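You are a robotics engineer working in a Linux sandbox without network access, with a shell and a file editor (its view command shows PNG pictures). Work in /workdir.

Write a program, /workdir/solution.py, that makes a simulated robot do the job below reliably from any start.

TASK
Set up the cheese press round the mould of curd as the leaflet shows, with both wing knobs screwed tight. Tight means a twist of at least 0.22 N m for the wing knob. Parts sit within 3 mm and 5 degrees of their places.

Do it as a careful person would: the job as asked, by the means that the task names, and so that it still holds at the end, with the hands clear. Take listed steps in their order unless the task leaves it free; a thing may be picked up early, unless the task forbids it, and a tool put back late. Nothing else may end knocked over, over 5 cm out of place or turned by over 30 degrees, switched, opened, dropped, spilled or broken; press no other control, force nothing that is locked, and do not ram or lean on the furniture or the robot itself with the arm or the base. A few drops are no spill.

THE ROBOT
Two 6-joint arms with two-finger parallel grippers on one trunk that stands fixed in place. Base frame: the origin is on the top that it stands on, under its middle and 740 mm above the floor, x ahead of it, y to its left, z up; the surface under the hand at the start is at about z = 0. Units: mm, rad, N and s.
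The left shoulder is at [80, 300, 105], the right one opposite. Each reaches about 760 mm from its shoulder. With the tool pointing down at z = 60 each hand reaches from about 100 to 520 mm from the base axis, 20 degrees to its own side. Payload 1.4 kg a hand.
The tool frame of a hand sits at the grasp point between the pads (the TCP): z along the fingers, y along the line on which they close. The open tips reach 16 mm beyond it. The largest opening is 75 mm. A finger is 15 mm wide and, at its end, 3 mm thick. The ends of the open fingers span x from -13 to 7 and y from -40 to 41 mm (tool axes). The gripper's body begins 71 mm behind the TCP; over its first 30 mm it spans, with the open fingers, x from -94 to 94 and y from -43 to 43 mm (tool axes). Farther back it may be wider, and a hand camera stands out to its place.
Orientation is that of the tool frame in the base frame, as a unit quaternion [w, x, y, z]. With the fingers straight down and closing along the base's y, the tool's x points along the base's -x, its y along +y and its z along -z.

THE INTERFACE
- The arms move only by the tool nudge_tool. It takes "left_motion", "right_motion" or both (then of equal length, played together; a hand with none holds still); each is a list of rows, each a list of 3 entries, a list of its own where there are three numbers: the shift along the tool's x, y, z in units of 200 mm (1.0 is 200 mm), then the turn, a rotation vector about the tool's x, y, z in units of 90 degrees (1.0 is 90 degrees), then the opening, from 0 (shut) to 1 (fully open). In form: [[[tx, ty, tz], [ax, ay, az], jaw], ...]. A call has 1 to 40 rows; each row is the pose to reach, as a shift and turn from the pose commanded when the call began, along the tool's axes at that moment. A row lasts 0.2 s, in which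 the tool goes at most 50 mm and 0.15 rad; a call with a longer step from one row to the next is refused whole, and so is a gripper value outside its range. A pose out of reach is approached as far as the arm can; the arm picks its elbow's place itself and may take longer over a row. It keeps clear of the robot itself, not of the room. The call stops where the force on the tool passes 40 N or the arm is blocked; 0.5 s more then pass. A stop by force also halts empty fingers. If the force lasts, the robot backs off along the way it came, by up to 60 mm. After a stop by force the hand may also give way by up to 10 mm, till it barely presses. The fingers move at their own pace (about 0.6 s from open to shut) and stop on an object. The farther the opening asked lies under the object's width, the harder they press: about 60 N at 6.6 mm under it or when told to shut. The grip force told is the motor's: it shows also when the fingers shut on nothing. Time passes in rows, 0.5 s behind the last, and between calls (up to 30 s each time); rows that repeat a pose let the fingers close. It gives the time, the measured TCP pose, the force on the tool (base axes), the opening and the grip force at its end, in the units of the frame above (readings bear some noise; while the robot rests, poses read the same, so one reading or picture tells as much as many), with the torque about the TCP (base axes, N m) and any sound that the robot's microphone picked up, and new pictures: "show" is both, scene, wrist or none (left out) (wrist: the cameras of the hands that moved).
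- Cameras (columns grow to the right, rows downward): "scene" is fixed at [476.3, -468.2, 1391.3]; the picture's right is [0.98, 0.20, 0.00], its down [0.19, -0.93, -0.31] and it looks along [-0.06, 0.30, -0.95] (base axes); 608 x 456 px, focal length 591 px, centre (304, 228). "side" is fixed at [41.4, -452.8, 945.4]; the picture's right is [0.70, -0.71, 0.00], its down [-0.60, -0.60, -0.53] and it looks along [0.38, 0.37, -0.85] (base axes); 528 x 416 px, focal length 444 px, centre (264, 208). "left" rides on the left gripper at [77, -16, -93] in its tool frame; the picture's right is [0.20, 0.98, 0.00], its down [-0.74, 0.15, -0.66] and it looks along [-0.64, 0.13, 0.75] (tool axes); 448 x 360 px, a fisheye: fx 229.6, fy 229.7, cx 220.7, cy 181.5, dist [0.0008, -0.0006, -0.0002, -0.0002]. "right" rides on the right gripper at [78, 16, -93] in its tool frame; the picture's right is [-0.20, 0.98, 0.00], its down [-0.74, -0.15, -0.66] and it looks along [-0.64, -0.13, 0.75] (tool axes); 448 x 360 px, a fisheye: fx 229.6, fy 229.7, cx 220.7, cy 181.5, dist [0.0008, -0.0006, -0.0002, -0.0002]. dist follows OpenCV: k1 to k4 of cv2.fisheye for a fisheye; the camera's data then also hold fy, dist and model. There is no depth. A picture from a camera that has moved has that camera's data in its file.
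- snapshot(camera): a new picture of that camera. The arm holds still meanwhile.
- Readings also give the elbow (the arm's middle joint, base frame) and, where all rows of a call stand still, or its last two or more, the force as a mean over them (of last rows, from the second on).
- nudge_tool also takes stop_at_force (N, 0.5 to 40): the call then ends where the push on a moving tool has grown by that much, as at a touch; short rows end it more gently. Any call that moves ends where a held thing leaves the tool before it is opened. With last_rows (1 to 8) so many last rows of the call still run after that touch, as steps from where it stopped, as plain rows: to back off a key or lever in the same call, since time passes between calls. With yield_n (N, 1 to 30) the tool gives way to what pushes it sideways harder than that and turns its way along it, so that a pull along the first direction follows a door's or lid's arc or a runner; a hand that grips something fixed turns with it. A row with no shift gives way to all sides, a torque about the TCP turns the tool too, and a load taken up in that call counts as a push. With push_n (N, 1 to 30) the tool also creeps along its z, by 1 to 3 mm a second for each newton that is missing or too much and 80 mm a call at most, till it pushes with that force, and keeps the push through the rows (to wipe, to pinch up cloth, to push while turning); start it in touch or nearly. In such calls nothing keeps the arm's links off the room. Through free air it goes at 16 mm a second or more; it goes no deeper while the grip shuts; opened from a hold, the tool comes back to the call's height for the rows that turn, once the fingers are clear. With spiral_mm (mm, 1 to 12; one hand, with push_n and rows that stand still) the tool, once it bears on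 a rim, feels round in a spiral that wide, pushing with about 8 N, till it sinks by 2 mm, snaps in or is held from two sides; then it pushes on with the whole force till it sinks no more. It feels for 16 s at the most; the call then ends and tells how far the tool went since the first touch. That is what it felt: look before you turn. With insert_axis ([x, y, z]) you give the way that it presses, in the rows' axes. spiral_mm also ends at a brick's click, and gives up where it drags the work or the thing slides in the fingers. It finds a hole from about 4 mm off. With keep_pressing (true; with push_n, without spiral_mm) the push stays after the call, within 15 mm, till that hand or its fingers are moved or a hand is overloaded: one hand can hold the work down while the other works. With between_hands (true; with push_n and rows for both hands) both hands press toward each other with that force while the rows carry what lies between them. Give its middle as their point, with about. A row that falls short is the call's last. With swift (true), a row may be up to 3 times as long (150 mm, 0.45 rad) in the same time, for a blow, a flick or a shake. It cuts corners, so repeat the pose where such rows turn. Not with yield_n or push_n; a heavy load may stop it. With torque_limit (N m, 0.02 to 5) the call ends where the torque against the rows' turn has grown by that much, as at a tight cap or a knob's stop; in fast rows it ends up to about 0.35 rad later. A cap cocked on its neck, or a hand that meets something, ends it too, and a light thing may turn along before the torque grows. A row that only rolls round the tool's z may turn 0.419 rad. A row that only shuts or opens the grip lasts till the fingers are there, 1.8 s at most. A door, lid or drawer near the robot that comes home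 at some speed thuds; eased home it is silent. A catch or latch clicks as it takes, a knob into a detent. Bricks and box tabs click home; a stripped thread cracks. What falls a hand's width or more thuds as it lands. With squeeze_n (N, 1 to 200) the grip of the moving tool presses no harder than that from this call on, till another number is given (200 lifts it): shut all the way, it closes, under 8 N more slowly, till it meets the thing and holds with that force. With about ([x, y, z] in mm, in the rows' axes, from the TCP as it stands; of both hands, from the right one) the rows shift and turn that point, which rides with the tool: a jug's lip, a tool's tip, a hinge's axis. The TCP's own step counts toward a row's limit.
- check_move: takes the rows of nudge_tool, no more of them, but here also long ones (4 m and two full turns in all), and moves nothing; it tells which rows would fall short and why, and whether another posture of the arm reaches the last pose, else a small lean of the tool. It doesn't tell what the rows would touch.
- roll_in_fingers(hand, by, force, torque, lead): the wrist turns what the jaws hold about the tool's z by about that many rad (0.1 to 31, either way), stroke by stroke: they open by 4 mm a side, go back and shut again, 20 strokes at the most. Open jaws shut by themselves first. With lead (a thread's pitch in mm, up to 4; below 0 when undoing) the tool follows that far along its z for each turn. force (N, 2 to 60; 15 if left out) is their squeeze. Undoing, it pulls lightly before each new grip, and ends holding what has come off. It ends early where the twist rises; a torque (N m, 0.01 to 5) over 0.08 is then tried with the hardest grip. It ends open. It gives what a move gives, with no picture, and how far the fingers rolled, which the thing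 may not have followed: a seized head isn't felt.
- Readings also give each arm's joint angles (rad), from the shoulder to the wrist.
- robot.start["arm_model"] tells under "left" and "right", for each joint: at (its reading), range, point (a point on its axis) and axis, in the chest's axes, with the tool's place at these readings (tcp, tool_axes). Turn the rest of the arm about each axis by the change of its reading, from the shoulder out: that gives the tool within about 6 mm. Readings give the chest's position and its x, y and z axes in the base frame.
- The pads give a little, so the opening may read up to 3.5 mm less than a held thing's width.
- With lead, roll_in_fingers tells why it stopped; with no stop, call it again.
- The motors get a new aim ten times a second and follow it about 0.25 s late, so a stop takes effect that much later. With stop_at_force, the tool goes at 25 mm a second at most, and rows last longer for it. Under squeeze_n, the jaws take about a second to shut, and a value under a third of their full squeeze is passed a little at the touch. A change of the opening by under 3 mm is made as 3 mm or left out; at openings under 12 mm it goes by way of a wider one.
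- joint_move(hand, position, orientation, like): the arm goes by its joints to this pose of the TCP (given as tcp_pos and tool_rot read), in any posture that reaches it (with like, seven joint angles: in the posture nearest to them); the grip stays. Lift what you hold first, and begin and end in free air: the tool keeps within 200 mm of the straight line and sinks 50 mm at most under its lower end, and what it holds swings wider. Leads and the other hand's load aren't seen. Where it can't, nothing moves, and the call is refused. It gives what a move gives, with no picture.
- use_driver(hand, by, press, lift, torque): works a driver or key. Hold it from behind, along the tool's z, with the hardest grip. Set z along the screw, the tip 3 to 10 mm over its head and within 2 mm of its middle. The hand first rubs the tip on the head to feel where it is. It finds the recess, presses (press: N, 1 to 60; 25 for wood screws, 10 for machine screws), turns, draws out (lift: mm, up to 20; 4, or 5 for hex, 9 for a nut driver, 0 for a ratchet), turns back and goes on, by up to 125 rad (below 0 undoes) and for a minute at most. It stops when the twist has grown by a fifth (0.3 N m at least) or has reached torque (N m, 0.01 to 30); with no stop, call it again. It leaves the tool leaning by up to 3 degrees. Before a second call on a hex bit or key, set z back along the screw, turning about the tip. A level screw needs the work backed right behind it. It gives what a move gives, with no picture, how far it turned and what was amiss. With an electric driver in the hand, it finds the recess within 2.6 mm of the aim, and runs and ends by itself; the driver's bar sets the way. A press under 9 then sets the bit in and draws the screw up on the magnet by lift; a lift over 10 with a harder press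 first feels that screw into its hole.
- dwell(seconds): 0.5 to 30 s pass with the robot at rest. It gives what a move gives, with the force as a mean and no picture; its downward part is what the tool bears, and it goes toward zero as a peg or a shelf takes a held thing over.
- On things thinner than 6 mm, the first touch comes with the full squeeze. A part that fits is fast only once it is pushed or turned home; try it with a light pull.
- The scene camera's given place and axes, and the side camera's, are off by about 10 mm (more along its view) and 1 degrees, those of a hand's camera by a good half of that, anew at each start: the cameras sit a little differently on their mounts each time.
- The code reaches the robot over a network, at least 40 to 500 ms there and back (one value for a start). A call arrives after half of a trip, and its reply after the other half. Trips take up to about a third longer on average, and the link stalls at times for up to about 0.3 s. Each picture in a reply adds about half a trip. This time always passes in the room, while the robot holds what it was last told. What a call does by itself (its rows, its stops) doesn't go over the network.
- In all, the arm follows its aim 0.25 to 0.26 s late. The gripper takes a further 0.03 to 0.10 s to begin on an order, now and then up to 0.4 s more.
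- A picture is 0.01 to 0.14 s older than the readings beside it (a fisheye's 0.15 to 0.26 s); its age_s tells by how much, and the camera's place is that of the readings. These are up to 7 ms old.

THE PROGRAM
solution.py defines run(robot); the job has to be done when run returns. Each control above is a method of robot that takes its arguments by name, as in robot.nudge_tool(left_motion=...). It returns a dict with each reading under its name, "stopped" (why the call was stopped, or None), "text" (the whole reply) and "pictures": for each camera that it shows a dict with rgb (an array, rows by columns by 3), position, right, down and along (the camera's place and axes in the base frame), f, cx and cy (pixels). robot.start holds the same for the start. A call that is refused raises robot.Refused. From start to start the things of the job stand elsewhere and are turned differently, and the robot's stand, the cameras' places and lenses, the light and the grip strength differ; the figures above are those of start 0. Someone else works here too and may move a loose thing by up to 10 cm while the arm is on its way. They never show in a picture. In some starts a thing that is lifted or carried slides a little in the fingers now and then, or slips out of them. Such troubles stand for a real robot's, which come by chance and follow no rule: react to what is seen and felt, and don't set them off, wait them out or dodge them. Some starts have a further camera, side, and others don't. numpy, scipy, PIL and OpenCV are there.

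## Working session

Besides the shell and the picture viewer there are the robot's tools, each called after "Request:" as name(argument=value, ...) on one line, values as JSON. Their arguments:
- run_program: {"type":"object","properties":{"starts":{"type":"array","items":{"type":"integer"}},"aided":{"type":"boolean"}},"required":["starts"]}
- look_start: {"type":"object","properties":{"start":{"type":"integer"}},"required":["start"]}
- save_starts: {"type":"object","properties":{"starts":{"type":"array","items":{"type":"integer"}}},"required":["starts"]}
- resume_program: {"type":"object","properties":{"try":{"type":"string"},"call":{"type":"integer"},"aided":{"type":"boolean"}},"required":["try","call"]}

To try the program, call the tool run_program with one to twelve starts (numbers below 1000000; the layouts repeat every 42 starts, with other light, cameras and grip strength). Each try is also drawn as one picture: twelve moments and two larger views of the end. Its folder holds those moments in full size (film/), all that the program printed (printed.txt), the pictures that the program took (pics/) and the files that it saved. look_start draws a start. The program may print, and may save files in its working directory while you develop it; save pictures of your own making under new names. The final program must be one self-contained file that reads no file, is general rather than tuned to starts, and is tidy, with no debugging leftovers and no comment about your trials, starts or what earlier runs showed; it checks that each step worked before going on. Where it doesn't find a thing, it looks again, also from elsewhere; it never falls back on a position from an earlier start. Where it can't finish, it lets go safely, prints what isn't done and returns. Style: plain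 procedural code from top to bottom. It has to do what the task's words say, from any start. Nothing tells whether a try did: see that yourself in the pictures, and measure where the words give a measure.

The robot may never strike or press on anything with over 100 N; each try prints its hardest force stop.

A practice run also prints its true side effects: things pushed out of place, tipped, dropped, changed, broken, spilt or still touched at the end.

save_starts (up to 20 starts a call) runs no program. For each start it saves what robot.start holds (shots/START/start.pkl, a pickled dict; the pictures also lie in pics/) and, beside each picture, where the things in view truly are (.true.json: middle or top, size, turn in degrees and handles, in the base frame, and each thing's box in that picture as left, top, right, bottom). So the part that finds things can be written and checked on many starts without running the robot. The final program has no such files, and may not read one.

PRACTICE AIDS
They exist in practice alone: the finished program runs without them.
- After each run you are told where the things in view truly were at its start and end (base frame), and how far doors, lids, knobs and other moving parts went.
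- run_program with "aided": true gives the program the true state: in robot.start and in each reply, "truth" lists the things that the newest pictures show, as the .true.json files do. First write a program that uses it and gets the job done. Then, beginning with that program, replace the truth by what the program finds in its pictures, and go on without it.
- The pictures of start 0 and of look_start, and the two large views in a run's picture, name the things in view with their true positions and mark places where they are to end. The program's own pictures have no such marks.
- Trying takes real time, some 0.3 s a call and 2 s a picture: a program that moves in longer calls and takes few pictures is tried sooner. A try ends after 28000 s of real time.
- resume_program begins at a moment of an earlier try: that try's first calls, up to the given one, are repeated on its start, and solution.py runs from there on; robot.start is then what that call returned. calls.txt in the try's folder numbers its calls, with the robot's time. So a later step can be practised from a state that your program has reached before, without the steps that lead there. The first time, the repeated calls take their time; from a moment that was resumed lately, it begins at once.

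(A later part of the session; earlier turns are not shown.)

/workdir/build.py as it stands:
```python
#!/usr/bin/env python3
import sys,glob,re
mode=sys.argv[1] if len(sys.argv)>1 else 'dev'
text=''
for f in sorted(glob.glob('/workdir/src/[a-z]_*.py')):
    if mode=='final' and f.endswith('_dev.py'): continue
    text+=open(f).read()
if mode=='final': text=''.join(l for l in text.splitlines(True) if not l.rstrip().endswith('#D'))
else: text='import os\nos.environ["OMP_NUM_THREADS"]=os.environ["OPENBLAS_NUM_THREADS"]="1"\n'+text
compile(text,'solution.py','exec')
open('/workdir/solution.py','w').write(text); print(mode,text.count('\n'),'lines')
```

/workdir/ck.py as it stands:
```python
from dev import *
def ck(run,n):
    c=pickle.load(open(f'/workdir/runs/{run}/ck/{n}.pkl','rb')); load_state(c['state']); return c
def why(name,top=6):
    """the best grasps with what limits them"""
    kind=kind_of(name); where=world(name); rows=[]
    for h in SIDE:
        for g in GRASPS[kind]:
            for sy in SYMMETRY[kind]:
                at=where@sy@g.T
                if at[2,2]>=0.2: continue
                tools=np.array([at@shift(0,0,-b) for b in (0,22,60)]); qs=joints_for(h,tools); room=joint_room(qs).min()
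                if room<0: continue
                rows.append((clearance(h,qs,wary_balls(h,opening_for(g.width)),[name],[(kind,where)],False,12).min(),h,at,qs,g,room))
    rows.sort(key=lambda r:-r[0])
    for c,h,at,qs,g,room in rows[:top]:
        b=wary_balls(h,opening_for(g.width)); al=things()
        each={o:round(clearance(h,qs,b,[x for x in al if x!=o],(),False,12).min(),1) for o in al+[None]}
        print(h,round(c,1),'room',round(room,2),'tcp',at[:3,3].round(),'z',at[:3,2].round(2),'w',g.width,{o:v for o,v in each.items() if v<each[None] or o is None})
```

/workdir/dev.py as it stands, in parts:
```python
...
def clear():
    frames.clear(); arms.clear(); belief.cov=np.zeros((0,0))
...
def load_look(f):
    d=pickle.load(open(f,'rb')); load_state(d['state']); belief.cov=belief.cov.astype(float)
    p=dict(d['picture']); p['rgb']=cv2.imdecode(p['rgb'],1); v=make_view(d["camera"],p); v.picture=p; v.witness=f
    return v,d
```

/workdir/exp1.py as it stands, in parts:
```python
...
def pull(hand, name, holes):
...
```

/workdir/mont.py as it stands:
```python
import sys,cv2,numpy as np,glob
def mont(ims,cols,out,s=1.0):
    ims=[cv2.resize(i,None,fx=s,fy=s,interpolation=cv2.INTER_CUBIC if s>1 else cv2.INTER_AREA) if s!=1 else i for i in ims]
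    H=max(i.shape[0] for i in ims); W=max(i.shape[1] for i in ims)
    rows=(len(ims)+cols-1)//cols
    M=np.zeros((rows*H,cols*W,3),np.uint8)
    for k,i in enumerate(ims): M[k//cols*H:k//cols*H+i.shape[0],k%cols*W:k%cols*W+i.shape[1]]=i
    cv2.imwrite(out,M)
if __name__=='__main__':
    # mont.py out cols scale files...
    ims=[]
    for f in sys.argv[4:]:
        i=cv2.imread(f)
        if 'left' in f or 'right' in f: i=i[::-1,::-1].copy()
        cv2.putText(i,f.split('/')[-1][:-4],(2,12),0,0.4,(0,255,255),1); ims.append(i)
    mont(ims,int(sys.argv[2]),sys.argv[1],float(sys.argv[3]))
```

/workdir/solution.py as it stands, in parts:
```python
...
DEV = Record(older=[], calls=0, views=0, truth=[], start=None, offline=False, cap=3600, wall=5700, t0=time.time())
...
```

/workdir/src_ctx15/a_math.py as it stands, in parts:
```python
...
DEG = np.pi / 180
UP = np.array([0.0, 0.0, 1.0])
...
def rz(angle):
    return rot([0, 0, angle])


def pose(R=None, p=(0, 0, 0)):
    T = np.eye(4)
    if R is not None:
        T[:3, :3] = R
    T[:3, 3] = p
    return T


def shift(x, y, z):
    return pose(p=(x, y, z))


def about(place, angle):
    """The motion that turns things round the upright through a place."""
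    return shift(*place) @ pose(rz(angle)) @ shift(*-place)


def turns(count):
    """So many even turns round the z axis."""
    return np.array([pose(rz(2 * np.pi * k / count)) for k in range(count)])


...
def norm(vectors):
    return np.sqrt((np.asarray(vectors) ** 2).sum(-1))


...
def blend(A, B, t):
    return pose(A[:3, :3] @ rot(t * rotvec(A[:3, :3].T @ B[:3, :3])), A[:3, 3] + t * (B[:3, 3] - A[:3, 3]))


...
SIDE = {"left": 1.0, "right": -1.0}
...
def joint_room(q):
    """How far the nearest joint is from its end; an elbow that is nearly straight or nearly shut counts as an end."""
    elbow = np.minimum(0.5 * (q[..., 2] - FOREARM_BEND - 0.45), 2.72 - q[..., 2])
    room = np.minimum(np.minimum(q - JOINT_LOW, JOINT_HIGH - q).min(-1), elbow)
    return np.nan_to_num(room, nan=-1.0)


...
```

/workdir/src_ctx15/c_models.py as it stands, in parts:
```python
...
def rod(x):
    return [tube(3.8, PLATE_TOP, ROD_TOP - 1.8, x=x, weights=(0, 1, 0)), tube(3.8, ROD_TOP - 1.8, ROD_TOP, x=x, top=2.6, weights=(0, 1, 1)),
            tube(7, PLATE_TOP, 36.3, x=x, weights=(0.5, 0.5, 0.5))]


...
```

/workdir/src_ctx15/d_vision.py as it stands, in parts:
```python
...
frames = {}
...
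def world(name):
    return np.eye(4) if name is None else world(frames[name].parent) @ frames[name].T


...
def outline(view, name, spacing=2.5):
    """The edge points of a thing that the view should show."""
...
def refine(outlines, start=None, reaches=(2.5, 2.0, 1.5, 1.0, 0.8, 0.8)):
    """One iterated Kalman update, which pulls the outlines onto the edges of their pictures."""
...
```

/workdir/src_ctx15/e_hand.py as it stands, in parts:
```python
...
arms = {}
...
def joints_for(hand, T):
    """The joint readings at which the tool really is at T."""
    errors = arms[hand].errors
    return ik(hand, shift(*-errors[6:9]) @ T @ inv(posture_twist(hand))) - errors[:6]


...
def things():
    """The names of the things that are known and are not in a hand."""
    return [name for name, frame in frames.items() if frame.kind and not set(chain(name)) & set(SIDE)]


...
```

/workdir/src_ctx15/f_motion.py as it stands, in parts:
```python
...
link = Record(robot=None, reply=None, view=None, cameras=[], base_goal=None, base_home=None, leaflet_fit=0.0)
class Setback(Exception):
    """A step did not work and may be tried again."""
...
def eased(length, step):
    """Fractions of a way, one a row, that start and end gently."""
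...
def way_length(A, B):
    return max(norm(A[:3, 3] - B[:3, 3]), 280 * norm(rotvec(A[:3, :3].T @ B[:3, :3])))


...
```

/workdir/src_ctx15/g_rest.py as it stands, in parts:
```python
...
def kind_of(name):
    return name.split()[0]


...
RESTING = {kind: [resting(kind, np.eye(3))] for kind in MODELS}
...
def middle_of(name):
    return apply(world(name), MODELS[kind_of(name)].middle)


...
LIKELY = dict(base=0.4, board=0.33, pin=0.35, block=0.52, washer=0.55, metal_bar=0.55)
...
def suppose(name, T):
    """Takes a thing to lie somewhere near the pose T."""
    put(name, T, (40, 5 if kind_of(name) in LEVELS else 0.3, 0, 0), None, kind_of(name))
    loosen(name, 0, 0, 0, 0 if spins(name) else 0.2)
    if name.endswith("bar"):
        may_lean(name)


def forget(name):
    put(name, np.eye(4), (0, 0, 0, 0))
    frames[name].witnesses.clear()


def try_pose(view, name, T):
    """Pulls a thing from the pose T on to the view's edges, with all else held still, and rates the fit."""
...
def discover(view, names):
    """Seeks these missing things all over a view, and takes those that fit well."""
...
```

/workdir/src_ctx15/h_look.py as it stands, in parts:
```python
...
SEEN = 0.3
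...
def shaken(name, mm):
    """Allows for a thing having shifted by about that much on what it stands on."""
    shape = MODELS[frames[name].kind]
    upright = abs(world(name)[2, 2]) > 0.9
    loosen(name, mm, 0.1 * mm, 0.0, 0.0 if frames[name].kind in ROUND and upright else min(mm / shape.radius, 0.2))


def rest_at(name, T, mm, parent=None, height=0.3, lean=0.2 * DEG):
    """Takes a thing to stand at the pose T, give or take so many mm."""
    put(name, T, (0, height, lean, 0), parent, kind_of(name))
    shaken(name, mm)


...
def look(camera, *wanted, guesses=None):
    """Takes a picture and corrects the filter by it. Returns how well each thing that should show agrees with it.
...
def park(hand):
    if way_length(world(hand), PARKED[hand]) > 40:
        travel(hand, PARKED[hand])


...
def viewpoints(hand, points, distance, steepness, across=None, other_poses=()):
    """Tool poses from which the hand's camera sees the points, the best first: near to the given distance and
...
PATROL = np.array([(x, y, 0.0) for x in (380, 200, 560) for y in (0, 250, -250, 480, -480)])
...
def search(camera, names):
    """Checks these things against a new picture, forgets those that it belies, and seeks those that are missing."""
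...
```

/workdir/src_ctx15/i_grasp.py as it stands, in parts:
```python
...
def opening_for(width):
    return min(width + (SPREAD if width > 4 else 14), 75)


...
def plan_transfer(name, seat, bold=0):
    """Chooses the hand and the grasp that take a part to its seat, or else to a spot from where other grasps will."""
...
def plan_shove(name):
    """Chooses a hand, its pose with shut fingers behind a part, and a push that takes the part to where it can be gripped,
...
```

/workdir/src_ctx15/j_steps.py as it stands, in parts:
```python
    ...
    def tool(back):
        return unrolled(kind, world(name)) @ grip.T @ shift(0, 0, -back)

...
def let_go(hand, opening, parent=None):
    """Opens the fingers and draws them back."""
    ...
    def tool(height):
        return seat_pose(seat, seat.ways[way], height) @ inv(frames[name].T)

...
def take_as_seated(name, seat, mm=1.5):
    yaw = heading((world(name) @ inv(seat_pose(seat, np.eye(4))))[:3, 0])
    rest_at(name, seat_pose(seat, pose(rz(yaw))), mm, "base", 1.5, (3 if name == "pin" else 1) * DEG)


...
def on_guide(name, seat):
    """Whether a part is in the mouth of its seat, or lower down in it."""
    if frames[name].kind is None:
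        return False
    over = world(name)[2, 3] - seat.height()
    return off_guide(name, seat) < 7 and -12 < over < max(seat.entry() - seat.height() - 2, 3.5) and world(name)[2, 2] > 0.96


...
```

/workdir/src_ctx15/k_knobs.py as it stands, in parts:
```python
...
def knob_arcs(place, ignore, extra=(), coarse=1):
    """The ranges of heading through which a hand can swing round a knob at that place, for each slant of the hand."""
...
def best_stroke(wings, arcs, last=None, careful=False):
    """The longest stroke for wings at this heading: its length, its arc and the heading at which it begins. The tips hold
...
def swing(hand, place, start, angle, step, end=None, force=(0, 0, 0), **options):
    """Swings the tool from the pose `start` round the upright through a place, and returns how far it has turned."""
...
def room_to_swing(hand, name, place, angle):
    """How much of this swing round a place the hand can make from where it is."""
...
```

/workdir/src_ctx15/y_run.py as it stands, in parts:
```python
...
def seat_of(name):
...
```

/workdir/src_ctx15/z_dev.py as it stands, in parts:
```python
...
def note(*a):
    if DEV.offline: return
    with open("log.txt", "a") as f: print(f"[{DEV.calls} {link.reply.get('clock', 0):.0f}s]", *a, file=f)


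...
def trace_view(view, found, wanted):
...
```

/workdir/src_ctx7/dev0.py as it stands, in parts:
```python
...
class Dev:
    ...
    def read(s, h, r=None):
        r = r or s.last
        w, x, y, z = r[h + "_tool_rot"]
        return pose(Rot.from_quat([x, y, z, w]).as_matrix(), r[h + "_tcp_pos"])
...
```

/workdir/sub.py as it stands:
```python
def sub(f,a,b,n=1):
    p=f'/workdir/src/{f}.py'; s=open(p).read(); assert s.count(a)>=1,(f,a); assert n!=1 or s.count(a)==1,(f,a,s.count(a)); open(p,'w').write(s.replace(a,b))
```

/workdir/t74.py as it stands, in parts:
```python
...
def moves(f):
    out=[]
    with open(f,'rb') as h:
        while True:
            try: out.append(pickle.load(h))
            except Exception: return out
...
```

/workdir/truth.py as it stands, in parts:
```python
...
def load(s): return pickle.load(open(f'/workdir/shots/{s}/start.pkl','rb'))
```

View /workdir/v/a.png

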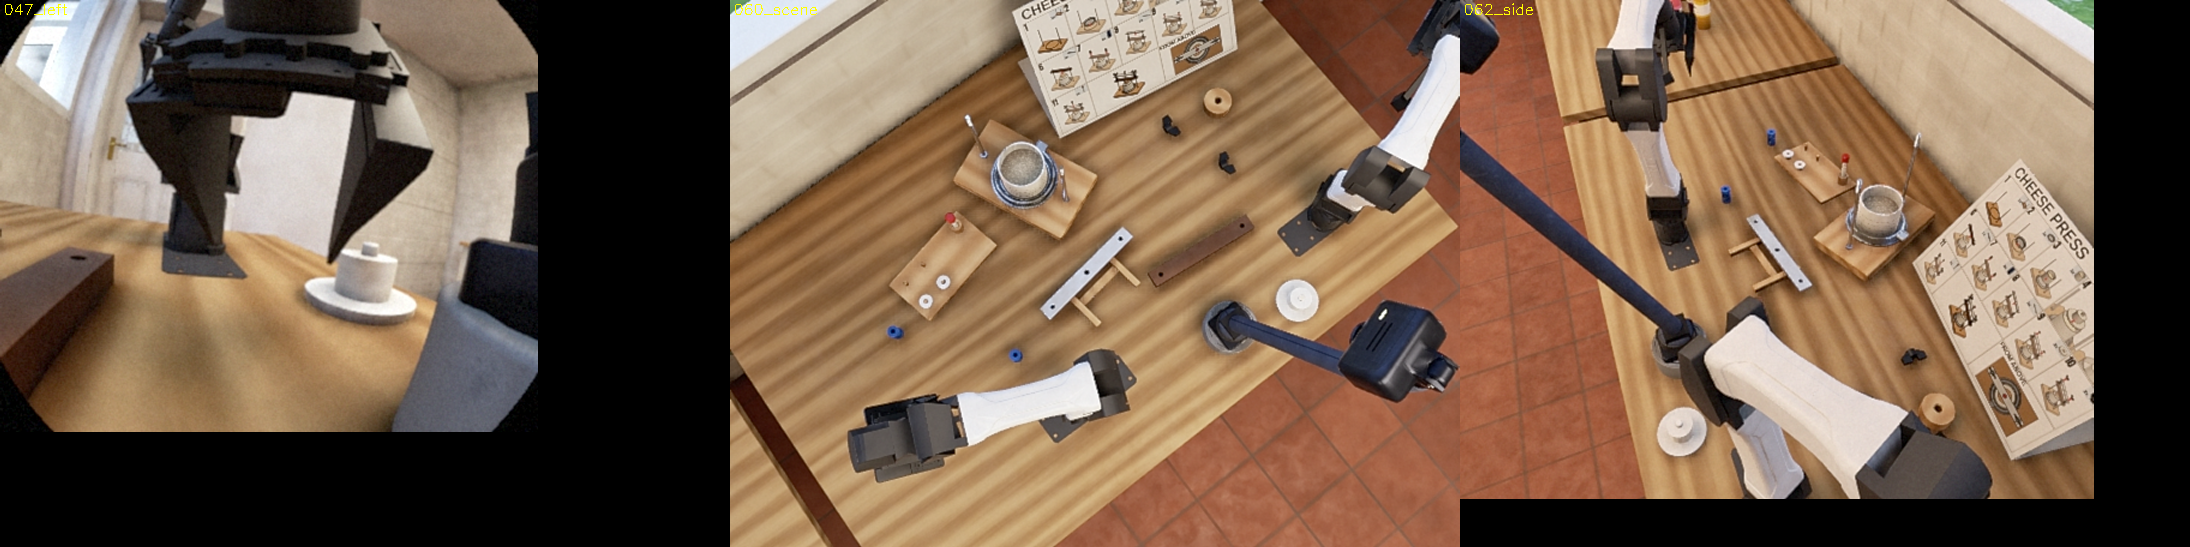

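```bash
cd /workdir && grep -n "SETBACK" runs/059_start232/log.txt runs/059_start245/log.txt runs/059_start210/log.txt runs/059_start212/log.txt | cut -c1-150; n=$(grep -n "SETBACK the right arm can't" runs/059_start232/log.txt | head -1 | cut -d: -f1); sed -n "$((n-6)),\$p" runs/059_start232/log.txt | grep -v "search" | head -48 | tr -s ' ' | cut -c1-170
```

```text
runs/059_start232/log.txt:124:[157 253s] SETBACK stopped in row 6 (right hand): the held thing left the tool; the commanded pose is now the measured o
runs/059_start232/log.txt:142:[178 280s] SETBACK stopped in row 6 (right hand): the held thing left the tool; the commanded pose is now the measured o
runs/059_start232/log.txt:400:[533 874s] SETBACK the right arm can't reach that far 
runs/059_start232/log.txt:407:[555 920s] SETBACK the knob 1 isn't seen on its rod 
runs/059_start232/log.txt:412:[559 925s] SETBACK the knob 1 isn't seen in its seat 
runs/059_start232/log.txt:443:[619 1140s] SETBACK the knob 1 isn't seen in its seat 
runs/059_start232/log.txt:468:[669 1250s] SETBACK the right arm can't reach that far 
runs/059_start245/log.txt:114:[132 243s] SETBACK the follower isn't where it was 
runs/059_start245/log.txt:481:[981 1847s] SETBACK the left arm can't reach that far 
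runs/059_start210/log.txt:58:[54 133s] SETBACK the dish isn't where it was 
runs/059_start210/log.txt:605:[1383 2436s] SETBACK the right arm can't reach that far 
runs/059_start212/log.txt:56:[68 126s] SETBACK the dish doesn't sit well 
runs/059_start212/log.txt:142:[181 326s] SETBACK stopped in row 10 (right hand): the held thing left the tool; the commanded pose is now the measured 
runs/059_start212/log.txt:160:[201 360s] SETBACK stopped in row 6 (right hand): the held thing left the tool; the commanded pose is now the measured o
runs/059_start212/log.txt:207:[260 445s] SETBACK stopped in row 1 (right hand): the force on the tool passed its limit at 44 N (the readings are from 
[525 857s] lined up 2 3.8 [[1.2, -0.0, 5.0]]
[525 857s] belief - truth [ 4. -1. 3.]
[529 861s] lined up 2 1.1 [[-0.1, -0.1, 6.6]]
[529 861s] belief - truth [-1. 0. 3.]
[531 864s] sunk [[-0.4, 0.0, -1.3]] [0.7, -0.8, 3.4]
[532 869s] sunk [[0.2, 0.1, -0.4]] [2.8, -0.5, 3.6]
[533 874s] SETBACK the right arm can't reach that far 
[534 874s] look 183 scene 10 {'base': 0.66, 'washer 1': 0.29}
[535 874s] look 184 side 10 {'base': 0.6}
[542 893s] placed knob 1 seen [0.59] [ 95.38 1.06 220.72] high 1.0 lean 0.4
[550 907s] grip right 47.1 len 122 tilt 60 roll 0 askew -1 gap 7.6 b431,-65,0/-86 k438,-159,220/170
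[552 913s] turned 99 0.09 home [-0. 0.] [0.04, -0.04, 0.07] [-1.3, -1.7, -1.2]
[555 920s] look 188 right 8 {'knob 1': 0.16}
[555 920s] SETBACK the knob 1 isn't seen on its rod 
[556 920s] look 189 scene 9 {'base': 0.68}
[557 920s] look 190 side 9 {'base': 0.65}
[559 925s] look 191 right 7 {'knob 1': 0.34}
[559 925s] placed knob 1 seen [0.34] [ 90.35 -1.38 223.53] high 3.8 lean 0.2
[559 925s] SETBACK the knob 1 isn't seen in its seat 
[560 925s] look 192 scene 9 {'base': 0.68}
[561 925s] look 193 side 9 {'base': 0.63}
[565 925s] look 200 right 7 {'knob 1': 0.36}
[567 937s] look 202 scene 9 {'knob 1': 0.4, 'washer 2': 0.29}
[570 943s] look 206 right 9 {'knob 1': 0.31}
[570 943s] forgot knob 1 0.31 0.74 1.0
[619 1140s] look 238 right 7 {'knob 1': 0.24}
[619 1140s] placed knob 1 seen [0.24] [ 94.49 -0.08 221.41] high 1.7 lean 0.8
[619 1140s] SETBACK the knob 1 isn't seen in its seat 
[620 1140s] look 239 scene 9 {'base': 0.68, 'washer 1': 0.26}
[621 1140s] look 240 side 9 {'base': 0.63}
[622 1140s] look 241 scene 9 {'washer 2': 0.3, 'washer 1': 0.28}
[625 1140s] look 247 right 8 {'knob 1': 0.36}
[628 1153s] plan knob 1 right cost 1.41 tilt 66 [-0. -9.41 17.51] None
[632 1161s] look 254 right 5 {'knob 1': 0.29}
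[633 1161s] lined up anew 0 4 of 4
[637 1169s] closed knob 1 47.1 [-1.23 1.59 0.22]
[639 1171s] place knob 1 cost 0.57 drop 0.0
[649 1192s] lined up 2 1.2 [[0.2, -0.3, 7.0]]
[649 1192s] belief - truth [-1. 1. 0.]
[651 1196s] sunk [[0.4, 0.1, -0.6]] [1.3, 1.1, 2.4]
[652 1201s] sunk [[-0.4, 1.0, -1.9]] [0.3, -0.8, -0.1]
[656 1211s] rose 12.1 [-1.4, -2.4, -1.4]
[661 1228s] sunk [[0.7, 1.2, 3.9]] [-0.7, 1.5, 4.1]
[662 1232s] sunk [[1.5, 3.2, 3.3]] [2.1, -0.1, 2.2]
[663 1237s] sunk [[0.2, -1.6, 1.0]] [2.5, 1.7, 3.9]
[667 1248s] rose 1.4 [-3.8, -8.0, -8.7]
[669 1250s] SETBACK the right arm can't reach that far 
[670 1250s] look 260 scene 9 {'base': 0.66}
```

```bash
cd /workdir && cat > t86.py <<'E'
from ck import *
ck('059_start216',113); name='follower'
for p in ((-39,-143),(-60,-150),(-20,-100),(-40,-200)):
    rest_at(name,shift(p[0]+4,p[1]-15,0),3)
    t=time.time(); plan=plan_transfer(name,seat_of(name)); print(p,plan.hand,round(plan.cost,1),round(plan.pick_cost,1),plan.tool[:3,2].round(2),plan.tool[:3,0].round(2),round(time.time()-t,1))
    s=plan_shove(name); print('   shove',s.cost,getattr(s,'way',None),getattr(s,'hand',None))
    print('   views',[len(viewpoints(h,[middle_of(name)],250,1.2)) for h in SIDE])
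ck('059_start215',639); name='knob 2'
rest_at(name,shift(76,2,0)@pose(rz(176*DEG))@RESTING['knob'][1],3)
plan=plan_transfer(name,seat_of(name)); print(plan.hand,round(plan.cost,1),round(plan.pick_cost,1),plan.tool[:3,2].round(2),plan.tool[:3,0].round(2))
s=plan_shove(name); print('   shove',s.cost,getattr(s,'way',None),getattr(s,'hand',None))
print('   views',[len(viewpoints(h,[middle_of(name)],250,1.2)) for h in SIDE])
E
./py t86.py
```

```text
(-39, -143) left 6.4 5.4 [-0.72 -0.19 -0.67] [ 0.65  0.17 -0.74] 0.2
   shove 18.914863695167234 [0. 1. 0.] right
   views [6, 1]
(-60, -150) right 9.8 6.4 [-0.17  0.   -0.98] [ 0.98 -0.   -0.17] 0.3
   shove 21.093999015609686 [0. 1. 0.] right
   views [5, 3]
(-20, -100) right 8.3 4.7 [ 0.  0. -1.] [0.97 0.26 0.  ] 0.3
   shove 16.68840675938979 [ 0.92 -0.38  0.  ] right
   views [12, 21]
(-40, -200) right 11.0 7.4 [ 0.25  0.07 -0.97] [0.93 0.25 0.26] 0.3
   shove 25.53583083797666 [0. 1. 0.] right
   views [8, 0]
right 26.6 20.0 [-0.5   0.03 -0.87] [ 0.86 -0.06 -0.5 ]
   shove 4.838346550765078 [ 0.38 -0.92  0.  ] right
   views [14, 23]
```

```bash
cd /workdir && cat > t87.py <<'E'
from dev import *
for run,calls in (('059_start232',(531,533,665,669)),('059_start245',(977,981)),('059_start210',(1379,1383))):
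    f=open(f'runs/{run}/moves.pkl','rb'); M=[]
    while True:
        try: M.append(pickle.load(f))
        except EOFError: break
    for a,b in zip(calls[::2],calls[1::2]):
        for m in M:
            if a<=m['call']<=b: print(run,m['call'],m['hand'],len(m['rows']),m['q'].round(2),'room',joint_room(m['q']).round(3),'min cmd',joint_room(m['rows']).min().round(3),m['held'])
E
./py t87.py; sed -n 475,484p runs/059_start245/log.txt | tr -s ' '| cut -c1-150;  sed -n 600,607p runs/059_start210/log.txt | tr -s ' '| cut -c1-150; sed -n 196,216p runs/059_start212/log.txt | tr -s ' '| cut -c1-170
```

```text
059_start232 531 right 5 [-0.13  0.18  1.83  0.84  0.23  1.83] room 0.2 min cmd 0.187 knob 1
059_start232 532 right 20 [-0.13  0.18  1.83  0.84  0.23  1.83] room 0.199 min cmd 0.195 knob 1
059_start232 533 right 20 [-0.13  0.18  1.83  0.84  0.24  1.83] room 0.201 min cmd 0.175 knob 1
059_start232 665 right 11 [0.7  0.36 1.1  1.51 2.57 1.5 ] room 0.024 min cmd 0.01 knob 1
059_start232 666 right 1 [0.69 0.35 1.1  1.5  2.57 1.49] room 0.032 min cmd 0.01 knob 1
059_start232 667 right 5 [0.69 0.37 1.07 1.51 2.57 1.49] room 0.026 min cmd 0.01 knob 1
059_start232 668 right 1 [0.68 0.37 1.07 1.51 2.57 1.49] room 0.027 min cmd 0.011 None
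059_start232 669 right 2 [0.68 0.37 1.07 1.51 2.57 1.48] room 0.029 min cmd 0.011 None
059_start245 977 left 2 [ 0.62 -0.    1.85  0.95  2.59 -1.95] room 0.108 min cmd 0.095 knob 2
059_start245 978 left 2 [ 0.62 -0.    1.83  0.98  2.59 -1.95] room 0.106 min cmd 0.105 knob 2
059_start245 979 left 6 [ 0.62 -0.    1.86  0.94  2.6  -1.95] room 0.111 min cmd 0.105 knob 2
059_start245 980 left 20 [ 0.62 -0.01  1.87  0.93  2.6  -1.95] room 0.105 min cmd 0.083 knob 2
059_start245 981 left 20 [ 0.62  0.    1.86  0.95  2.6  -1.94] room 0.122 min cmd 0.081 knob 2
059_start210 1379 right 2 [ 0.69  0.66  1.23 -0.26  2.08 -0.11] room 0.268 min cmd 0.253 None
059_start210 1380 right 2 [ 0.7   0.68  1.2  -0.25  2.14 -0.1 ] room 0.254 min cmd 0.233 None
059_start210 1381 right 3 [ 0.7   0.68  1.19 -0.26  2.15 -0.1 ] room 0.252 min cmd 0.252 None
059_start210 1382 right 18 [ 0.33  0.97  0.62  0.16  0.53 -0.35] room -0.034 min cmd -0.005 None
[971 1828s] lined up 2 3.4 [[1.3, -1.5, 6.3]]
[971 1828s] belief - truth [ 1. 2. -7.]
[975 1832s] lined up 2 1.9 [[-0.1, -0.3, 5.3]]
[975 1832s] belief - truth [ 0. 3. -1.]
[979 1837s] sunk [[-0.4, 0.3, -2.0]] [-2.5, -4.1, 6.3]
[980 1842s] sunk [[-0.5, 0.5, -2.0]] [2.1, -2.3, 2.4]
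[981 1847s] SETBACK the left arm can't reach that far 
[982 1847s] look 253 scene 10 {'base': 0.72}
[983 1847s] look 254 side 2 {'base': 0.72}
[990 1867s] placed knob 2 seen [0.66] [-94.96 0.13 220.9 ] high 0.7 lean 0.4
[1366 2412s] stop stopped in row 2 (right hand): the held thing left the tool; the commanded pose is now the measured one
[1366 2412s] turned 52 0.0 home [-0.1 0.3] [0.52, 0.22, 0.08] [-3.3, -2.9, 0.3]
[1374 2423s] grip right 18.8 len 19 tilt 85 roll -10 askew 0 gap -0.2 b540,78,0/-21 k452,112,212/-91 k629,44,213/-154
[1376 2426s] step 6 5.1 0.26
[1380 2430s] turned 17 0.22 home [-2.4 -0.4] [0.21, 0.29, 0.19] [-1.1, -3.4, 0.0]
[1383 2436s] SETBACK the right arm can't reach that far 
[1384 2436s] look 279 scene 9 {'base': 0.6}
[1385 2436s] look 280 side 9 {'base': 0.67}
[248 424s] misfit 0.3 0.0 0.3 0.0
[248 424s] truth base [528.0, -15.0, 112.0] [0.0, 224.0] 11.0 0
[248 424s] truth follower [527.0, -15.0, 102.0] [79.0, 124.0] -78.0 0
[248 424s] mine [526.11 -16.82 77.63] 57.5 base [526.46 -16.97 -2.33] 10.4
[248 424s] ===== fit block checkpoint 248 cpu 58 wall 590 MB 323
[248 424s] plan block right cost 2.54 tilt 42 [-8.39 0. 20.29] None
[250 430s] look 101 right 9 {'block': 0.72, 'wooden_bar': 0.25}
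[252 433s] lined up anew 6 6 of 9
[252 433s] look 102 right 9 {'block': 0.12, 'wooden_bar': 0.15, 'mould': 0.28}
[253 433s] look 103 right 9 {'wooden_bar': 0.15, 'mould': 0.22, 'block': 0.33}
[260 445s] LAG [ 1.02 3.62 3.06 -7.22 7.21 -1.85] clock: 445.2 left_tcp_pos: [171.0, 523.4, 249.0] left_tool_rot: [0.199, -0.511, 0.829, 0.113] left_contact_force: [0.5, 
[260 445s] SETBACK stopped in row 1 (right hand): the force on the tool passed its limit at 44 N (the readings are from after the stop); the commanded pose is now the mea
[261 445s] look 104 scene 9 {'base': 0.71}
[262 445s] look 105 side 9 {'block': 0.17, 'base': 0.58}
[266 450s] look 106 scene 10 {'block': 0.76}
[266 450s] search scene unsure ['block'] missing []
[267 450s] look 108 side 9 {'block': 0.74}
[267 450s] search side unsure ['block'] missing []
[268 450s] search left unsure ['block'] missing []
[269 450s] look 112 right 9 {'block': 0.37, 'wooden_bar': 0.26}
[269 450s] forgot block 0.37 0.38 1.0
```

```bash
cd /workdir && cat > e.py <<'E'
from sub import sub
# wider plan, hints, mirages
sub('g_rest','np.array([-30.0, -760])','np.array([-90.0, -760])')
sub('g_rest','''    """Whether a thing stands on something, clear of the robot's feet and of the other things, and isn't its twin seen once more."""
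''','''    """Whether a thing stands on something, clear of the robot's feet and of the other things, and isn't its twin seen once
    more, nor a known mirage."""
''')
sub('g_rest','''    return borne and taken.mean() < 0.25
''','''    return borne and taken.mean() < 0.25 and all(norm(middle_of(name) - mirage) > 35 for mirage in link.mirages)
''')
sub('g_rest','''    """Seeks these missing things all over a view, and takes those that fit well."""
    offers = []
''','''    """Seeks these missing things all over a view, and takes those that fit well. Returns the kinds and places of near misses."""
    offers, hints = [], {}
''')
sub('g_rest','''        name = next((name for name in names if kind_of(name) == kind and name not in things()), None)
        if name and rating > 0.8 * LIKELY.get(kind, 0.45):
            if try_pose(view, name, T) > LIKELY.get(kind, 0.45):
                suppose(name, world(name))
                frames[name].witnesses.add(view.witness)
            else:
                forget(name)
    refine([outline(view, name) for name in names if name in things()], reaches=(1.0, 0.8, 0.8))
''','''        name, least = next((name for name in names if kind_of(name) == kind and name not in things()), None), LIKELY.get(kind, 0.45)
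        if name and rating > 0.7 * least:
            rating = try_pose(view, name, T)
            if rating > least:
                suppose(name, world(name))
                frames[name].witnesses.add(view.witness)
            else:
                forget(name)
                if rating > 0.7 * least:
                    hints.setdefault(kind, T[:3, 3])
    refine([outline(view, name) for name in names if name in things()], reaches=(1.0, 0.8, 0.8))
    return list(hints.items())
''')
sub('f_motion','leaflet_fit=0.0)','leaflet_fit=0.0, mirages=[])')
sub('h_look','''    """Checks these things against a new picture, forgets those that it belies, and seeks those that are missing."""
''','''    """Checks these things against a new picture, forgets those that it belies, and seeks those that are missing. Returns
    hints where those may be."""
''')
sub('h_look','''    discover(link.view, [name for name in names if name not in things() and name != "leaflet"])
''','''    hints = discover(link.view, [name for name in names if name not in things() and name != "leaflet"])
''')
sub('h_look','''"missing", [n for n in names if n not in things()]); trace_view(link.view, {}, ())  #D
''','''"missing", [n for n in names if n not in things()], [(k, p.round().tolist()) for k, p in hints]); trace_view(link.view, {}, ())  #D
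    return hints
''')
sub('h_look','''    for camera in link.cameras + list(SIDE):
        search(camera, names)
    for hand in SIDE:
        park(hand)
    for camera in link.cameras:
        search(camera, names)
    visited = []
    for _ in range(len(names) + len(PATROL) + 3):
        known = things()
''','''    last_seen, hints, visited = [(kind_of(name), middle_of(name)) for name in names if name in things()], [], []
    for camera in link.cameras + list(SIDE):
        search(camera, names)
    for hand in SIDE:
        park(hand)
    for camera in link.cameras:
        hints += search(camera, names)
    hints += last_seen
    for _ in range(len(names) + len(PATROL) + 8):
        known = things()
        missing = {kind_of(name) for name in names if name not in known} - {"board"}
''')
sub('h_look','''        if set(names) - set(known) - {"board"}:
            places += list(PATROL)
''','''        if missing:
            places += [place for kind, place in hints if kind in missing] + list(PATROL)
''')
sub('h_look','''        if hand:
            search(hand, names)
''','''        if hand:
            hints += search(hand, names)
''')
sub('h_look','''PATROL = np.array([(x, y, 0.0) for x in (380, 200, 560) for y in (0, 250, -250, 480, -480)])''',
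 '''PATROL = np.array([(x, y, 0.0) for x in (380, 200, 560) for y in (0, 250, -250, 480, -480)] + [(20, -130, 0), (20, 130, 0)])''')
sub('h_look','''    seen = look(hand, name).get(name, 0)
    if seen < 0.45 and''','''    seen = look(hand, name).get(name, 0)
    least = SEEN if seen > 0.6 * SEEN else 1.4 * SEEN
    if seen < 0.45 and''')
sub('h_look','''    if seen < SEEN:
        raise Setback(f"the {name} isn't where it was")''','''    if seen < least:
        raise Setback(f"the {name} isn't where it was")''')
sub('j_steps','''def grip_part(name, plan):''','''def distrust(name):
    """A part that can't be taken, and that hasn't been seen from two places, may be a mirage."""
    if len(frames[name].witnesses) < 2:
        link.mirages.append(middle_of(name))
        forget(name)


def grip_part(name, plan):''')
sub('j_steps','''    if not np.isfinite(plan.cost):
        raise Setback(f"there is no way to take the {name}")''','''    if not np.isfinite(plan.cost):
        distrust(name)
        raise Setback(f"there is no way to take the {name}")''')
sub('j_steps','''        let_go(hand, opening_for(grip.width))
        shaken(name, 6)
''','''        let_go(hand, opening_for(grip.width))
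        shaken(name, 6)
        distrust(name)
''')
sub('y_run','''        if name in things():
            return
        take_as_seated(name, seat)
''','''        if name in things():
            return
        link.mirages.clear()
        take_as_seated(name, seat)
''')
sub('y_run','''    for arm in arms.values():
        arm.mishaps.clear()
''','''    link.mirages.clear()
    for arm in arms.values():
        arm.mishaps.clear()
''')
# knobs
sub('j_steps','''        seen.append(look(camera, name, guesses=np.array([world(name), *caught, *beside]))[name])''',
'''        screwed = [ideal @ turn @ shift(0, 0, -down) for turn in turns(24)[:12] for down in (0, 4, 8) if kind_of(name) == "knob"]
        seen.append(look(camera, name, guesses=np.array([world(name), *caught, *beside, *screwed]))[name])''')
sub('j_steps','''    """Looks how a part has come to rest: in its seat, caught on the way down, or with one end beside its rod. Returns
    how well it is seen."""''','''    """Looks how a part has come to rest: in its seat, caught on the way down, with one end beside its rod, or screwed some
    way on. Returns how well it is seen."""''')
sub('k_knobs','''def best_stroke(wings, arcs, last=None, careful=False):''','''def best_stroke(wings, arcs, last=None, careful=False, slack=0):''')
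sub('k_knobs','''    is shorter and begins in line with the wings."""''','''    is shorter and begins in line with the wings. `slack` lets the wings stand so many degrees more askew."""''')
sub('k_knobs','''        if least * DEG <= ideal - yaw <= most * DEG and score > best:''','''        if least - 0.5 * slack <= (ideal - yaw) / DEG <= most + slack and score > best:''')
sub('k_knobs','''        length, arc, yaw = best_stroke(wings, arcs, last, careful)
        if arc is None:
            raise Setback(f"no hand gets at the wings of the {name}")
''','''        for slack in range(0, 25, 6):
            length, arc, yaw = best_stroke(wings, arcs, last, careful, slack)
            if arc:
                break
        else:
            raise Setback(f"no hand gets at the wings of the {name}")
''')
sub('f_motion','''def straight(hand, A, B, step):
    qs = joints_for(hand, np.array([blend(A, B, t) for t in eased(way_length(A, B), step)]))
    if joint_room(qs).min() < -0.02:
        raise Setback(f"the {hand} arm can't reach that far")
    return qs
''','''def within_reach(hand, poses):
    """The joint readings for these poses, which may not take the arm farther beyond its range than it is."""
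    qs = joints_for(hand, np.array(poses))
    if joint_room(qs).min() < min(joint_room(arms[hand].q), 0) - 0.03:
        raise Setback(f"the {hand} arm can't reach that far")
    return qs


def straight(hand, A, B, step):
    return within_reach(hand, [blend(A, B, t) for t in eased(way_length(A, B), step)])
''')
sub('k_knobs','''    qs = joints_for(hand, np.array([about(place, t * angle) @ blend(start, end, t) for t in eased(max(abs(angle), 2.5 * step), step)]))
    if joint_room(qs).min() < -0.02:
        raise Setback(f"the {hand} arm can't reach that far")
''','''    qs = within_reach(hand, [about(place, t * angle) @ blend(start, end, t) for t in eased(max(abs(angle), 2.5 * step), step)])
''')
sub('k_knobs','''    push. Tells whether it then withstands a light pull."""''','''    push, after turning it back if the arm needs the room. Tells whether it then withstands a light pull."""''')
sub('k_knobs','''        swing(hand, place, world(hand), min(room_to_swing(hand, name, place, -40 * DEG), -8 * DEG), 4 * DEG, force=-2 * UP)
''','''        if room_to_swing(hand, name, place, -40 * DEG) > -14 * DEG:
            swing(hand, place, world(hand), room_to_swing(hand, name, place, 24 * DEG), 4 * DEG, force=-1 * UP)
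            note("turned back", room_to_swing(hand, name, place, -40 * DEG) / DEG)  #D
        swing(hand, place, world(hand), min(room_to_swing(hand, name, place, -40 * DEG), -8 * DEG), 4 * DEG, force=-2 * UP)
''')
sub('y_run','''    elif name and not on_guide(name, seat):''','''    elif name and (kind_of(name) == "knob" or not on_guide(name, seat)):''')
E
./py e.py && cat > t88.py <<'E'
from ck import *
for run,i,name in (('059_start215',220,'knob 2'),('059_start216',60,'follower'),('059_start216',62,'follower'),('059_start215',216,'knob 2')):
    f=glob.glob(f'runs/{run}/dbg/{i:03d}_*.pkl')[0]; v,d=load_look(f); forget(name); t=time.time()
    print(f,discover(v,[name]),name in things() and middle_of(name),round(time.time()-t,1))
f=sorted(glob.glob('runs/059_start244/dbg/*.pkl'),key=lambda f:int(os.path.basename(f).split('_')[0]))[-3]
v,d=load_look(f); name='knob 1'; A=knob_arcs(world(name)[:3,3],[name])
for s in (0,6,12): print([round(best_stroke(w*DEG,A,None,False,s)[0]/DEG) for w in range(96,116,2)])
E
./py t88.py; grep -n "def eased" -A8 src/f_motion.py
```

```text
runs/059_start215/dbg/220_scene.pkl [('knob', array([74.98, -9.68,  9.61]))] False 2.2
runs/059_start216/dbg/060_scene.pkl [] [ -36.42 -158.32   22.49] 0.4
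runs/059_start216/dbg/062_side.pkl [] [ -36.81 -157.83   22.5 ] 0.4
runs/059_start215/dbg/216_right.pkl [] [ 58.21 -34.78   9.18] 1.8
[56, 56, 56, 0, 0, 12, 12, 12, 12, 12]
[56, 56, 56, 56, 56, 56, 12, 12, 12, 12]
[20, 20, 56, 56, 56, 56, 56, 56, 56, 12]
117:def eased(length, step):
118-    """Fractions of a way, one a row, that start and end gently."""
119-    places, at = [], 0.0
120-    while at < length - 0.05 * step or not places:
121-        at += min(step, 0.45 * step + 0.8 * at, 0.2 * step + 0.45 * (length - at))
122-        places.append(min(at / max(length, 1e-6), 1))
123-    return np.array(places[:-1] + [1.0])
124-
125-
```

```bash
cd /workdir && sed -n '40,95p' src/a_math.py; sed -n '/^def arm_jacobian/,$p' src/a_math.py; cat src/b_shapes.py; cat src/x_dev.py
```

```text
def rz(angle):
    return rot([0, 0, angle])


def pose(R=None, p=(0, 0, 0)):
    T = np.eye(4)
    if R is not None:
        T[:3, :3] = R
    T[:3, 3] = p
    return T


def shift(x, y, z):
    return pose(p=(x, y, z))


def about(place, angle):
    """The motion that turns things round the upright through a place."""
    return shift(*place) @ pose(rz(angle)) @ shift(*-place)


def turns(count):
    """So many even turns round the z axis."""
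    return np.array([pose(rz(2 * np.pi * k / count)) for k in range(count)])


def inv(T):
    return pose(T[:3, :3].T, -T[:3, :3].T @ T[:3, 3])


def apply(T, points):
    return points @ T[:3, :3].T + T[:3, 3]


def norm(vectors):
    return np.sqrt((np.asarray(vectors) ** 2).sum(-1))


def unit(vectors):
    vectors = np.asarray(vectors, float)
    return vectors / np.maximum(norm(vectors), 1e-9)[..., None]


def wrap(angle, period=2 * np.pi):
    return (angle + period / 2) % period - period / 2


def heading(vector):
    return np.arctan2(vector[1], vector[0])


def angle_between(a, b):
    return np.arccos(np.clip(unit(a) @ unit(b), -1, 1))


def arm_jacobian(hand, q):
    """Shift and turn of the tool, in its own axes, for each joint."""
    steps = inv(fk(hand, q)) @ fk(hand, q + 1e-4 * np.eye(6))
    return np.vstack([steps[:, :3, 3].T, steps[:, 2, 1], steps[:, 0, 2], steps[:, 1, 0]]) / 1e-4


# ---------------------------------------------------------------- solid models
# A piece is a pair: its solids, and its edges as rows of (point, direction, radius, weight). An edge with a radius is the
# outline of a round wire about that point, and so depends on where the camera is.

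EDGE_STEP = 1.5


def edge_rows(points, directions, radius=0.0, weight=1.0):
    n = len(points)
    return np.column_stack([points, unit(np.broadcast_to(directions, (n, 3))), np.broadcast_to(radius, n), np.full(n, weight)])


def line(a, b, radius=(0.0, 0.0), weight=1.0):
    a, b = np.asarray(a, float), np.asarray(b, float)
    n = max(1, int(norm(b - a) / EDGE_STEP))
    t = (np.arange(n) + 0.5) / n
    return edge_rows(a + t[:, None] * (b - a), b - a, radius[0] + t * (radius[1] - radius[0]), weight)


def circle(r, z, x=0.0, y=0.0, radius=0.0, weight=1.0):
    a = np.linspace(0, 2 * np.pi, max(12, int(2 * np.pi * r / EDGE_STEP)), endpoint=False)
    points = np.column_stack([x + r * np.cos(a), y + r * np.sin(a), np.full(len(a), z)])
    return edge_rows(points, np.column_stack([-np.sin(a), np.cos(a), 0 * a]), radius, weight)


def drawn(*edges):
    return [], list(edges)


def hoop(r, z, thickness, weight=1.0):
    return drawn(circle(r, z, radius=thickness / 2, weight=weight), circle(r, z, radius=-thickness / 2, weight=weight))


def tube(r, z0, z1, bore=0.0, x=0.0, y=0.0, top=None, weights=(1.0, 1.0, 1.0)):
    """An upright cylinder, cone or pipe; the weights are those of its foot, its sides and its top."""
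    top = r if top is None else top
    edges = [circle(r, z0, x, y, weight=weights[0]), circle(top, z1, x, y, weight=weights[2])]
    edges += [line((x, y, z0), (x, y, z1), (s * r, s * top), weights[1]) for s in (-1, 1)]
    if bore:
        edges += [circle(bore, z0, x, y, weight=weights[0]), circle(bore + top - r, z1, x, y, weight=weights[2])]
    solid = Record(planes=None, x=x, y=y, r=min(r, top), wide=max(r, top), bore=bore, z0=z0, z1=z1,
                   corners=np.vstack([edges[0][::4, :3], edges[1][::4, :3]]))
    return [solid], edges


def hull(corners, weight=1.0):
    corners = np.array(corners, float)
    planes = ConvexHull(corners).equations
    planes = planes[np.unique(planes.round(3) + 0.0, axis=0, return_index=True)[1]]
    lies_on, edges = np.abs(corners @ planes[:, :3].T + planes[:, 3]) < 1e-3, []
    for i, j in zip(*np.triu_indices(len(corners), 1)):
        normals = planes[lies_on[i] & lies_on[j], :3]
        if len(normals) > 1 and (normals @ normals.T).min() < 0.97:
            edges.append(line(corners[i], corners[j], weight=weight))
    return [Record(planes=planes, corners=corners)], edges


def box(xs, ys, zs, weight=1.0):
    return hull([(x, y, z) for x in xs for y in ys for z in zs], weight)


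def model(*pieces):
    solids = [solid for piece in pieces for solid in piece[0]]
    edges = np.vstack([edge for piece in pieces for edge in piece[1]])
    corners = np.vstack([solid.corners for solid in solids])
    middle = (corners.min(0) + corners.max(0)) / 2
    return Record(solids=solids, edges=edges[edges[:, 7] > 0], corners=corners, middle=middle,
                  radius=norm(corners - middle).max() + 1)


def solid_distance(solid, p):
    """Distance from points to a solid, below zero inside; somewhat too small off a hull's corners."""
    if solid.planes is not None:
        return (p @ solid.planes[:, :3].T + solid.planes[:, 3]).max(-1)
    r = np.hypot(p[..., 0] - solid.x, p[..., 1] - solid.y)
    radial = np.maximum(r - solid.wide, solid.bore - r) if solid.bore else r - solid.wide
    axial = np.maximum(solid.z0 - p[..., 2], p[..., 2] - solid.z1)
    return np.hypot(np.maximum(radial, 0), np.maximum(axial, 0)) + np.minimum(np.maximum(radial, axial), 0)


def length_inside(solid, eye, points):
    """How far each line of sight from the eye to the points runs inside a solid."""
    ray = points - eye + 1e-7
    if solid.planes is not None:
        rate = ray @ solid.planes[:, :3].T
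        t = -(solid.planes[:, :3] @ eye + solid.planes[:, 3]) / (rate + 1e-12)
        enter, leave = np.where(rate < 0, t, 0).max(1), np.where(rate >= 0, t, 1).min(1)
        return np.maximum(np.minimum(leave, 1) - np.maximum(enter, 0), 0) * norm(ray)
    ta, tb = (solid.z0 - eye[2]) / ray[:, 2], (solid.z1 - eye[2]) / ray[:, 2]
    enter, leave = np.maximum(np.minimum(ta, tb), 0), np.minimum(np.maximum(ta, tb), 1)
    off = eye[:2] - (solid.x, solid.y)
    a = (ray[:, :2] ** 2).sum(1)
    nearest = -(ray[:, :2] @ off) / a
    total = 0
    for r, sign in ((solid.r - 0.3, 1), (solid.bore + 0.3, -1))[:2 if solid.bore else 1]:
        half = np.sqrt(np.maximum(nearest ** 2 - (off @ off - r * r) / a, 0))
        total = total + sign * np.maximum(np.minimum(leave, nearest + half) - np.maximum(enter, nearest - half), 0)
    return total * norm(ray)


def knob_truth():
    return " ".join(f"{KIND[t['name']][0]}{t['centre'][0]:.0f},{t['centre'][1]:.0f},{t['foot_top_z'][0]:.0f}/{t['yaw']:.0f}" for t in DEV.truth if KIND[t["name"]] in ("base",) or (KIND[t["name"]] == "knob" and t["centre"][2] > 100))
```

```bash
cd /workdir && cp solution.py /tmp/keep.py && ./build.py final && cat > chk.py <<'E'
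import ast,re,builtins,collections
src=open('/workdir/solution.py').read(); tree=ast.parse(src)
defs=[n.name for n in tree.body if isinstance(n,ast.FunctionDef)]
tops=[t.id for n in tree.body if isinstance(n,ast.Assign) for tt in n.targets for t in ast.walk(tt) if isinstance(t,ast.Name)]
imps=[a.asname or a.name for n in tree.body if isinstance(n,(ast.Import,ast.ImportFrom)) for a in n.names]
loads=collections.Counter(n.id for n in ast.walk(tree) if isinstance(n,ast.Name) and isinstance(n.ctx,ast.Load))
print('unused',[d for d in defs+tops+imps if not loads[d]])
print('twice',[d for d,c in collections.Counter(defs+tops).items() if c>1])
stores={n.id for n in ast.walk(tree) if isinstance(n,ast.Name) and isinstance(n.ctx,ast.Store)}|{a.arg for a in ast.walk(tree) if isinstance(a,ast.arg)}|{n.name for n in ast.walk(tree) if isinstance(n,(ast.FunctionDef,ast.ClassDef,ast.ExceptHandler))}|set(imps)|set(dir(builtins))
print('undefined',[n for n in loads if n not in stores])
for f in ast.walk(tree):
    if isinstance(f,ast.FunctionDef):
        L={n.id for n in ast.walk(f) if isinstance(n,ast.Name) and isinstance(n.ctx,ast.Load)}
        S={n.id for n in ast.walk(f) if isinstance(n,ast.Name) and isinstance(n.ctx,ast.Store)}|{a.arg for a in f.args.args}
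        if S-L-{'_'}: print(f.name,'unused locals',S-L-{'_'})
attrs=collections.defaultdict(set)
for n in ast.walk(tree):
    if isinstance(n,ast.Attribute): attrs[n.attr].add(type(n.ctx).__name__)
print('store only',[a for a,c in attrs.items() if c=={'Store'}])
print('long',[(i+1,len(l)) for i,l in enumerate(src.split('\n')) if len(l)>150])
print([l for l in src.split('\n') if re.search(r'note\(|dev_|DEV|#D|open\(|trace',l)])
E
./py chk.py; cp /tmp/keep.py solution.py
```

```text
final 2961 lines
unused ['run']
twice []
undefined []
feel_in unused locals {'name'}
store only []
long [(788, 151), (847, 153), (1295, 160), (1335, 154), (1722, 159), (1997, 153), (2314, 160), (2386, 164), (2752, 156)]
[]
```

```bash
cd /workdir && ./build.py final >/dev/null && awk 'length>150 {print FILENAME": "FNR": "$0}' solution.py; cat > e.py <<'E'
from sub import sub
sub('z_dev','''    DEV.left = len(todo); DEV.first''','''    if os.path.exists("/workdir/steps.txt"): del todo[int(open("/workdir/steps.txt").read()):]
    DEV.left = len(todo); DEV.first''')
sub('y_run','''            action(hand)
        except Setback as why:''','''            action(hand)
        except Exception as why:''')
sub('a_math','''import itertools
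import re
from types import SimpleNamespace as Record

import cv2
''','''import itertools
import os
import re
from types import SimpleNamespace as Record

os.environ["OMP_NUM_THREADS"] = os.environ["OPENBLAS_NUM_THREADS"] = "1"  # small matrices are faster on one thread

import cv2
''')
E
./py e.py; sed -i "s/^else: text='import os.*$//" build.py; cat build.py
```

```text
solution.py: 788:         centres, radii = np.vstack([centres, apply(world(hand), CAMERA_BALLS[:, :3] * [1, SIDE[hand], 1])]) - eye, np.r_[radii, CAMERA_BALLS[:, 3] - 2]
solution.py: 847:     balls = np.array([(-44, 0, -120, 45), (-44, 0, -65, 78), (-8, 0, -12, 48), (84, -18 * SIDE[hand], -104, 25), (35, -8 * SIDE[hand], -112, 25)], float)
solution.py: 1295:             found.append((best[at] / 60 / len(features), 1 if way == 0 else 0.7 if kind == "pin" else 0.88, shift(*plan.grid[at]) @ pose(rz(best_yaw[at])) @ T))
solution.py: 1335:             taken |= length_inside(solid, apply(back, eye), apply(back, 2 * points - eye)) > 0 if twin else solid_distance(solid, apply(back, points)) < 0
solution.py: 1722:         places += [middle_of(part) for stand, part in (("rest", "metal_bar"), ("board", "washer 1")) if part in names and part in known and stand not in known]
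solution.py: 1997:     tips = np.array([grasp((0, 0, 0), 1, tilt, 0, turn, roll).T for tilt in (-20, 0, 20, 35, 48) for turn in range(0, 360, 30) for roll in (0, -20, 20)])
solution.py: 2314:         caught = [ideal @ pose(ry(lean * DEG), up * UP) for up in np.arange(0, seat.entry() - seat.height() + 5, 4) for lean in (0, -3, 3, -6, 6)[:1 + 4 * bar]]
solution.py: 2386:     drop = min(seat.drops, key=lambda drop: strain(hand, tool(seat.height() + drop)[None, None], np.array([plan.grasp.width]), -6, [name], bold=1)[0] + 0.05 * drop)
solution.py: 2752:     return min(solid_distance(solid, apply(inv(world(name)), rim)).min() for name in set(things()) - {"base"} for solid in MODELS[frames[name].kind].solids)
#!/usr/bin/env python3
import sys,glob,re
mode=sys.argv[1] if len(sys.argv)>1 else 'dev'
text=''
for f in sorted(glob.glob('/workdir/src/[a-z]_*.py')):
    if mode=='final' and f.endswith('_dev.py'): continue
    text+=open(f).read()
if mode=='final': text=''.join(l for l in text.splitlines(True) if not l.rstrip().endswith('#D'))

compile(text,'solution.py','exec')
open('/workdir/solution.py','w').write(text); print(mode,text.count('\n'),'lines')
```

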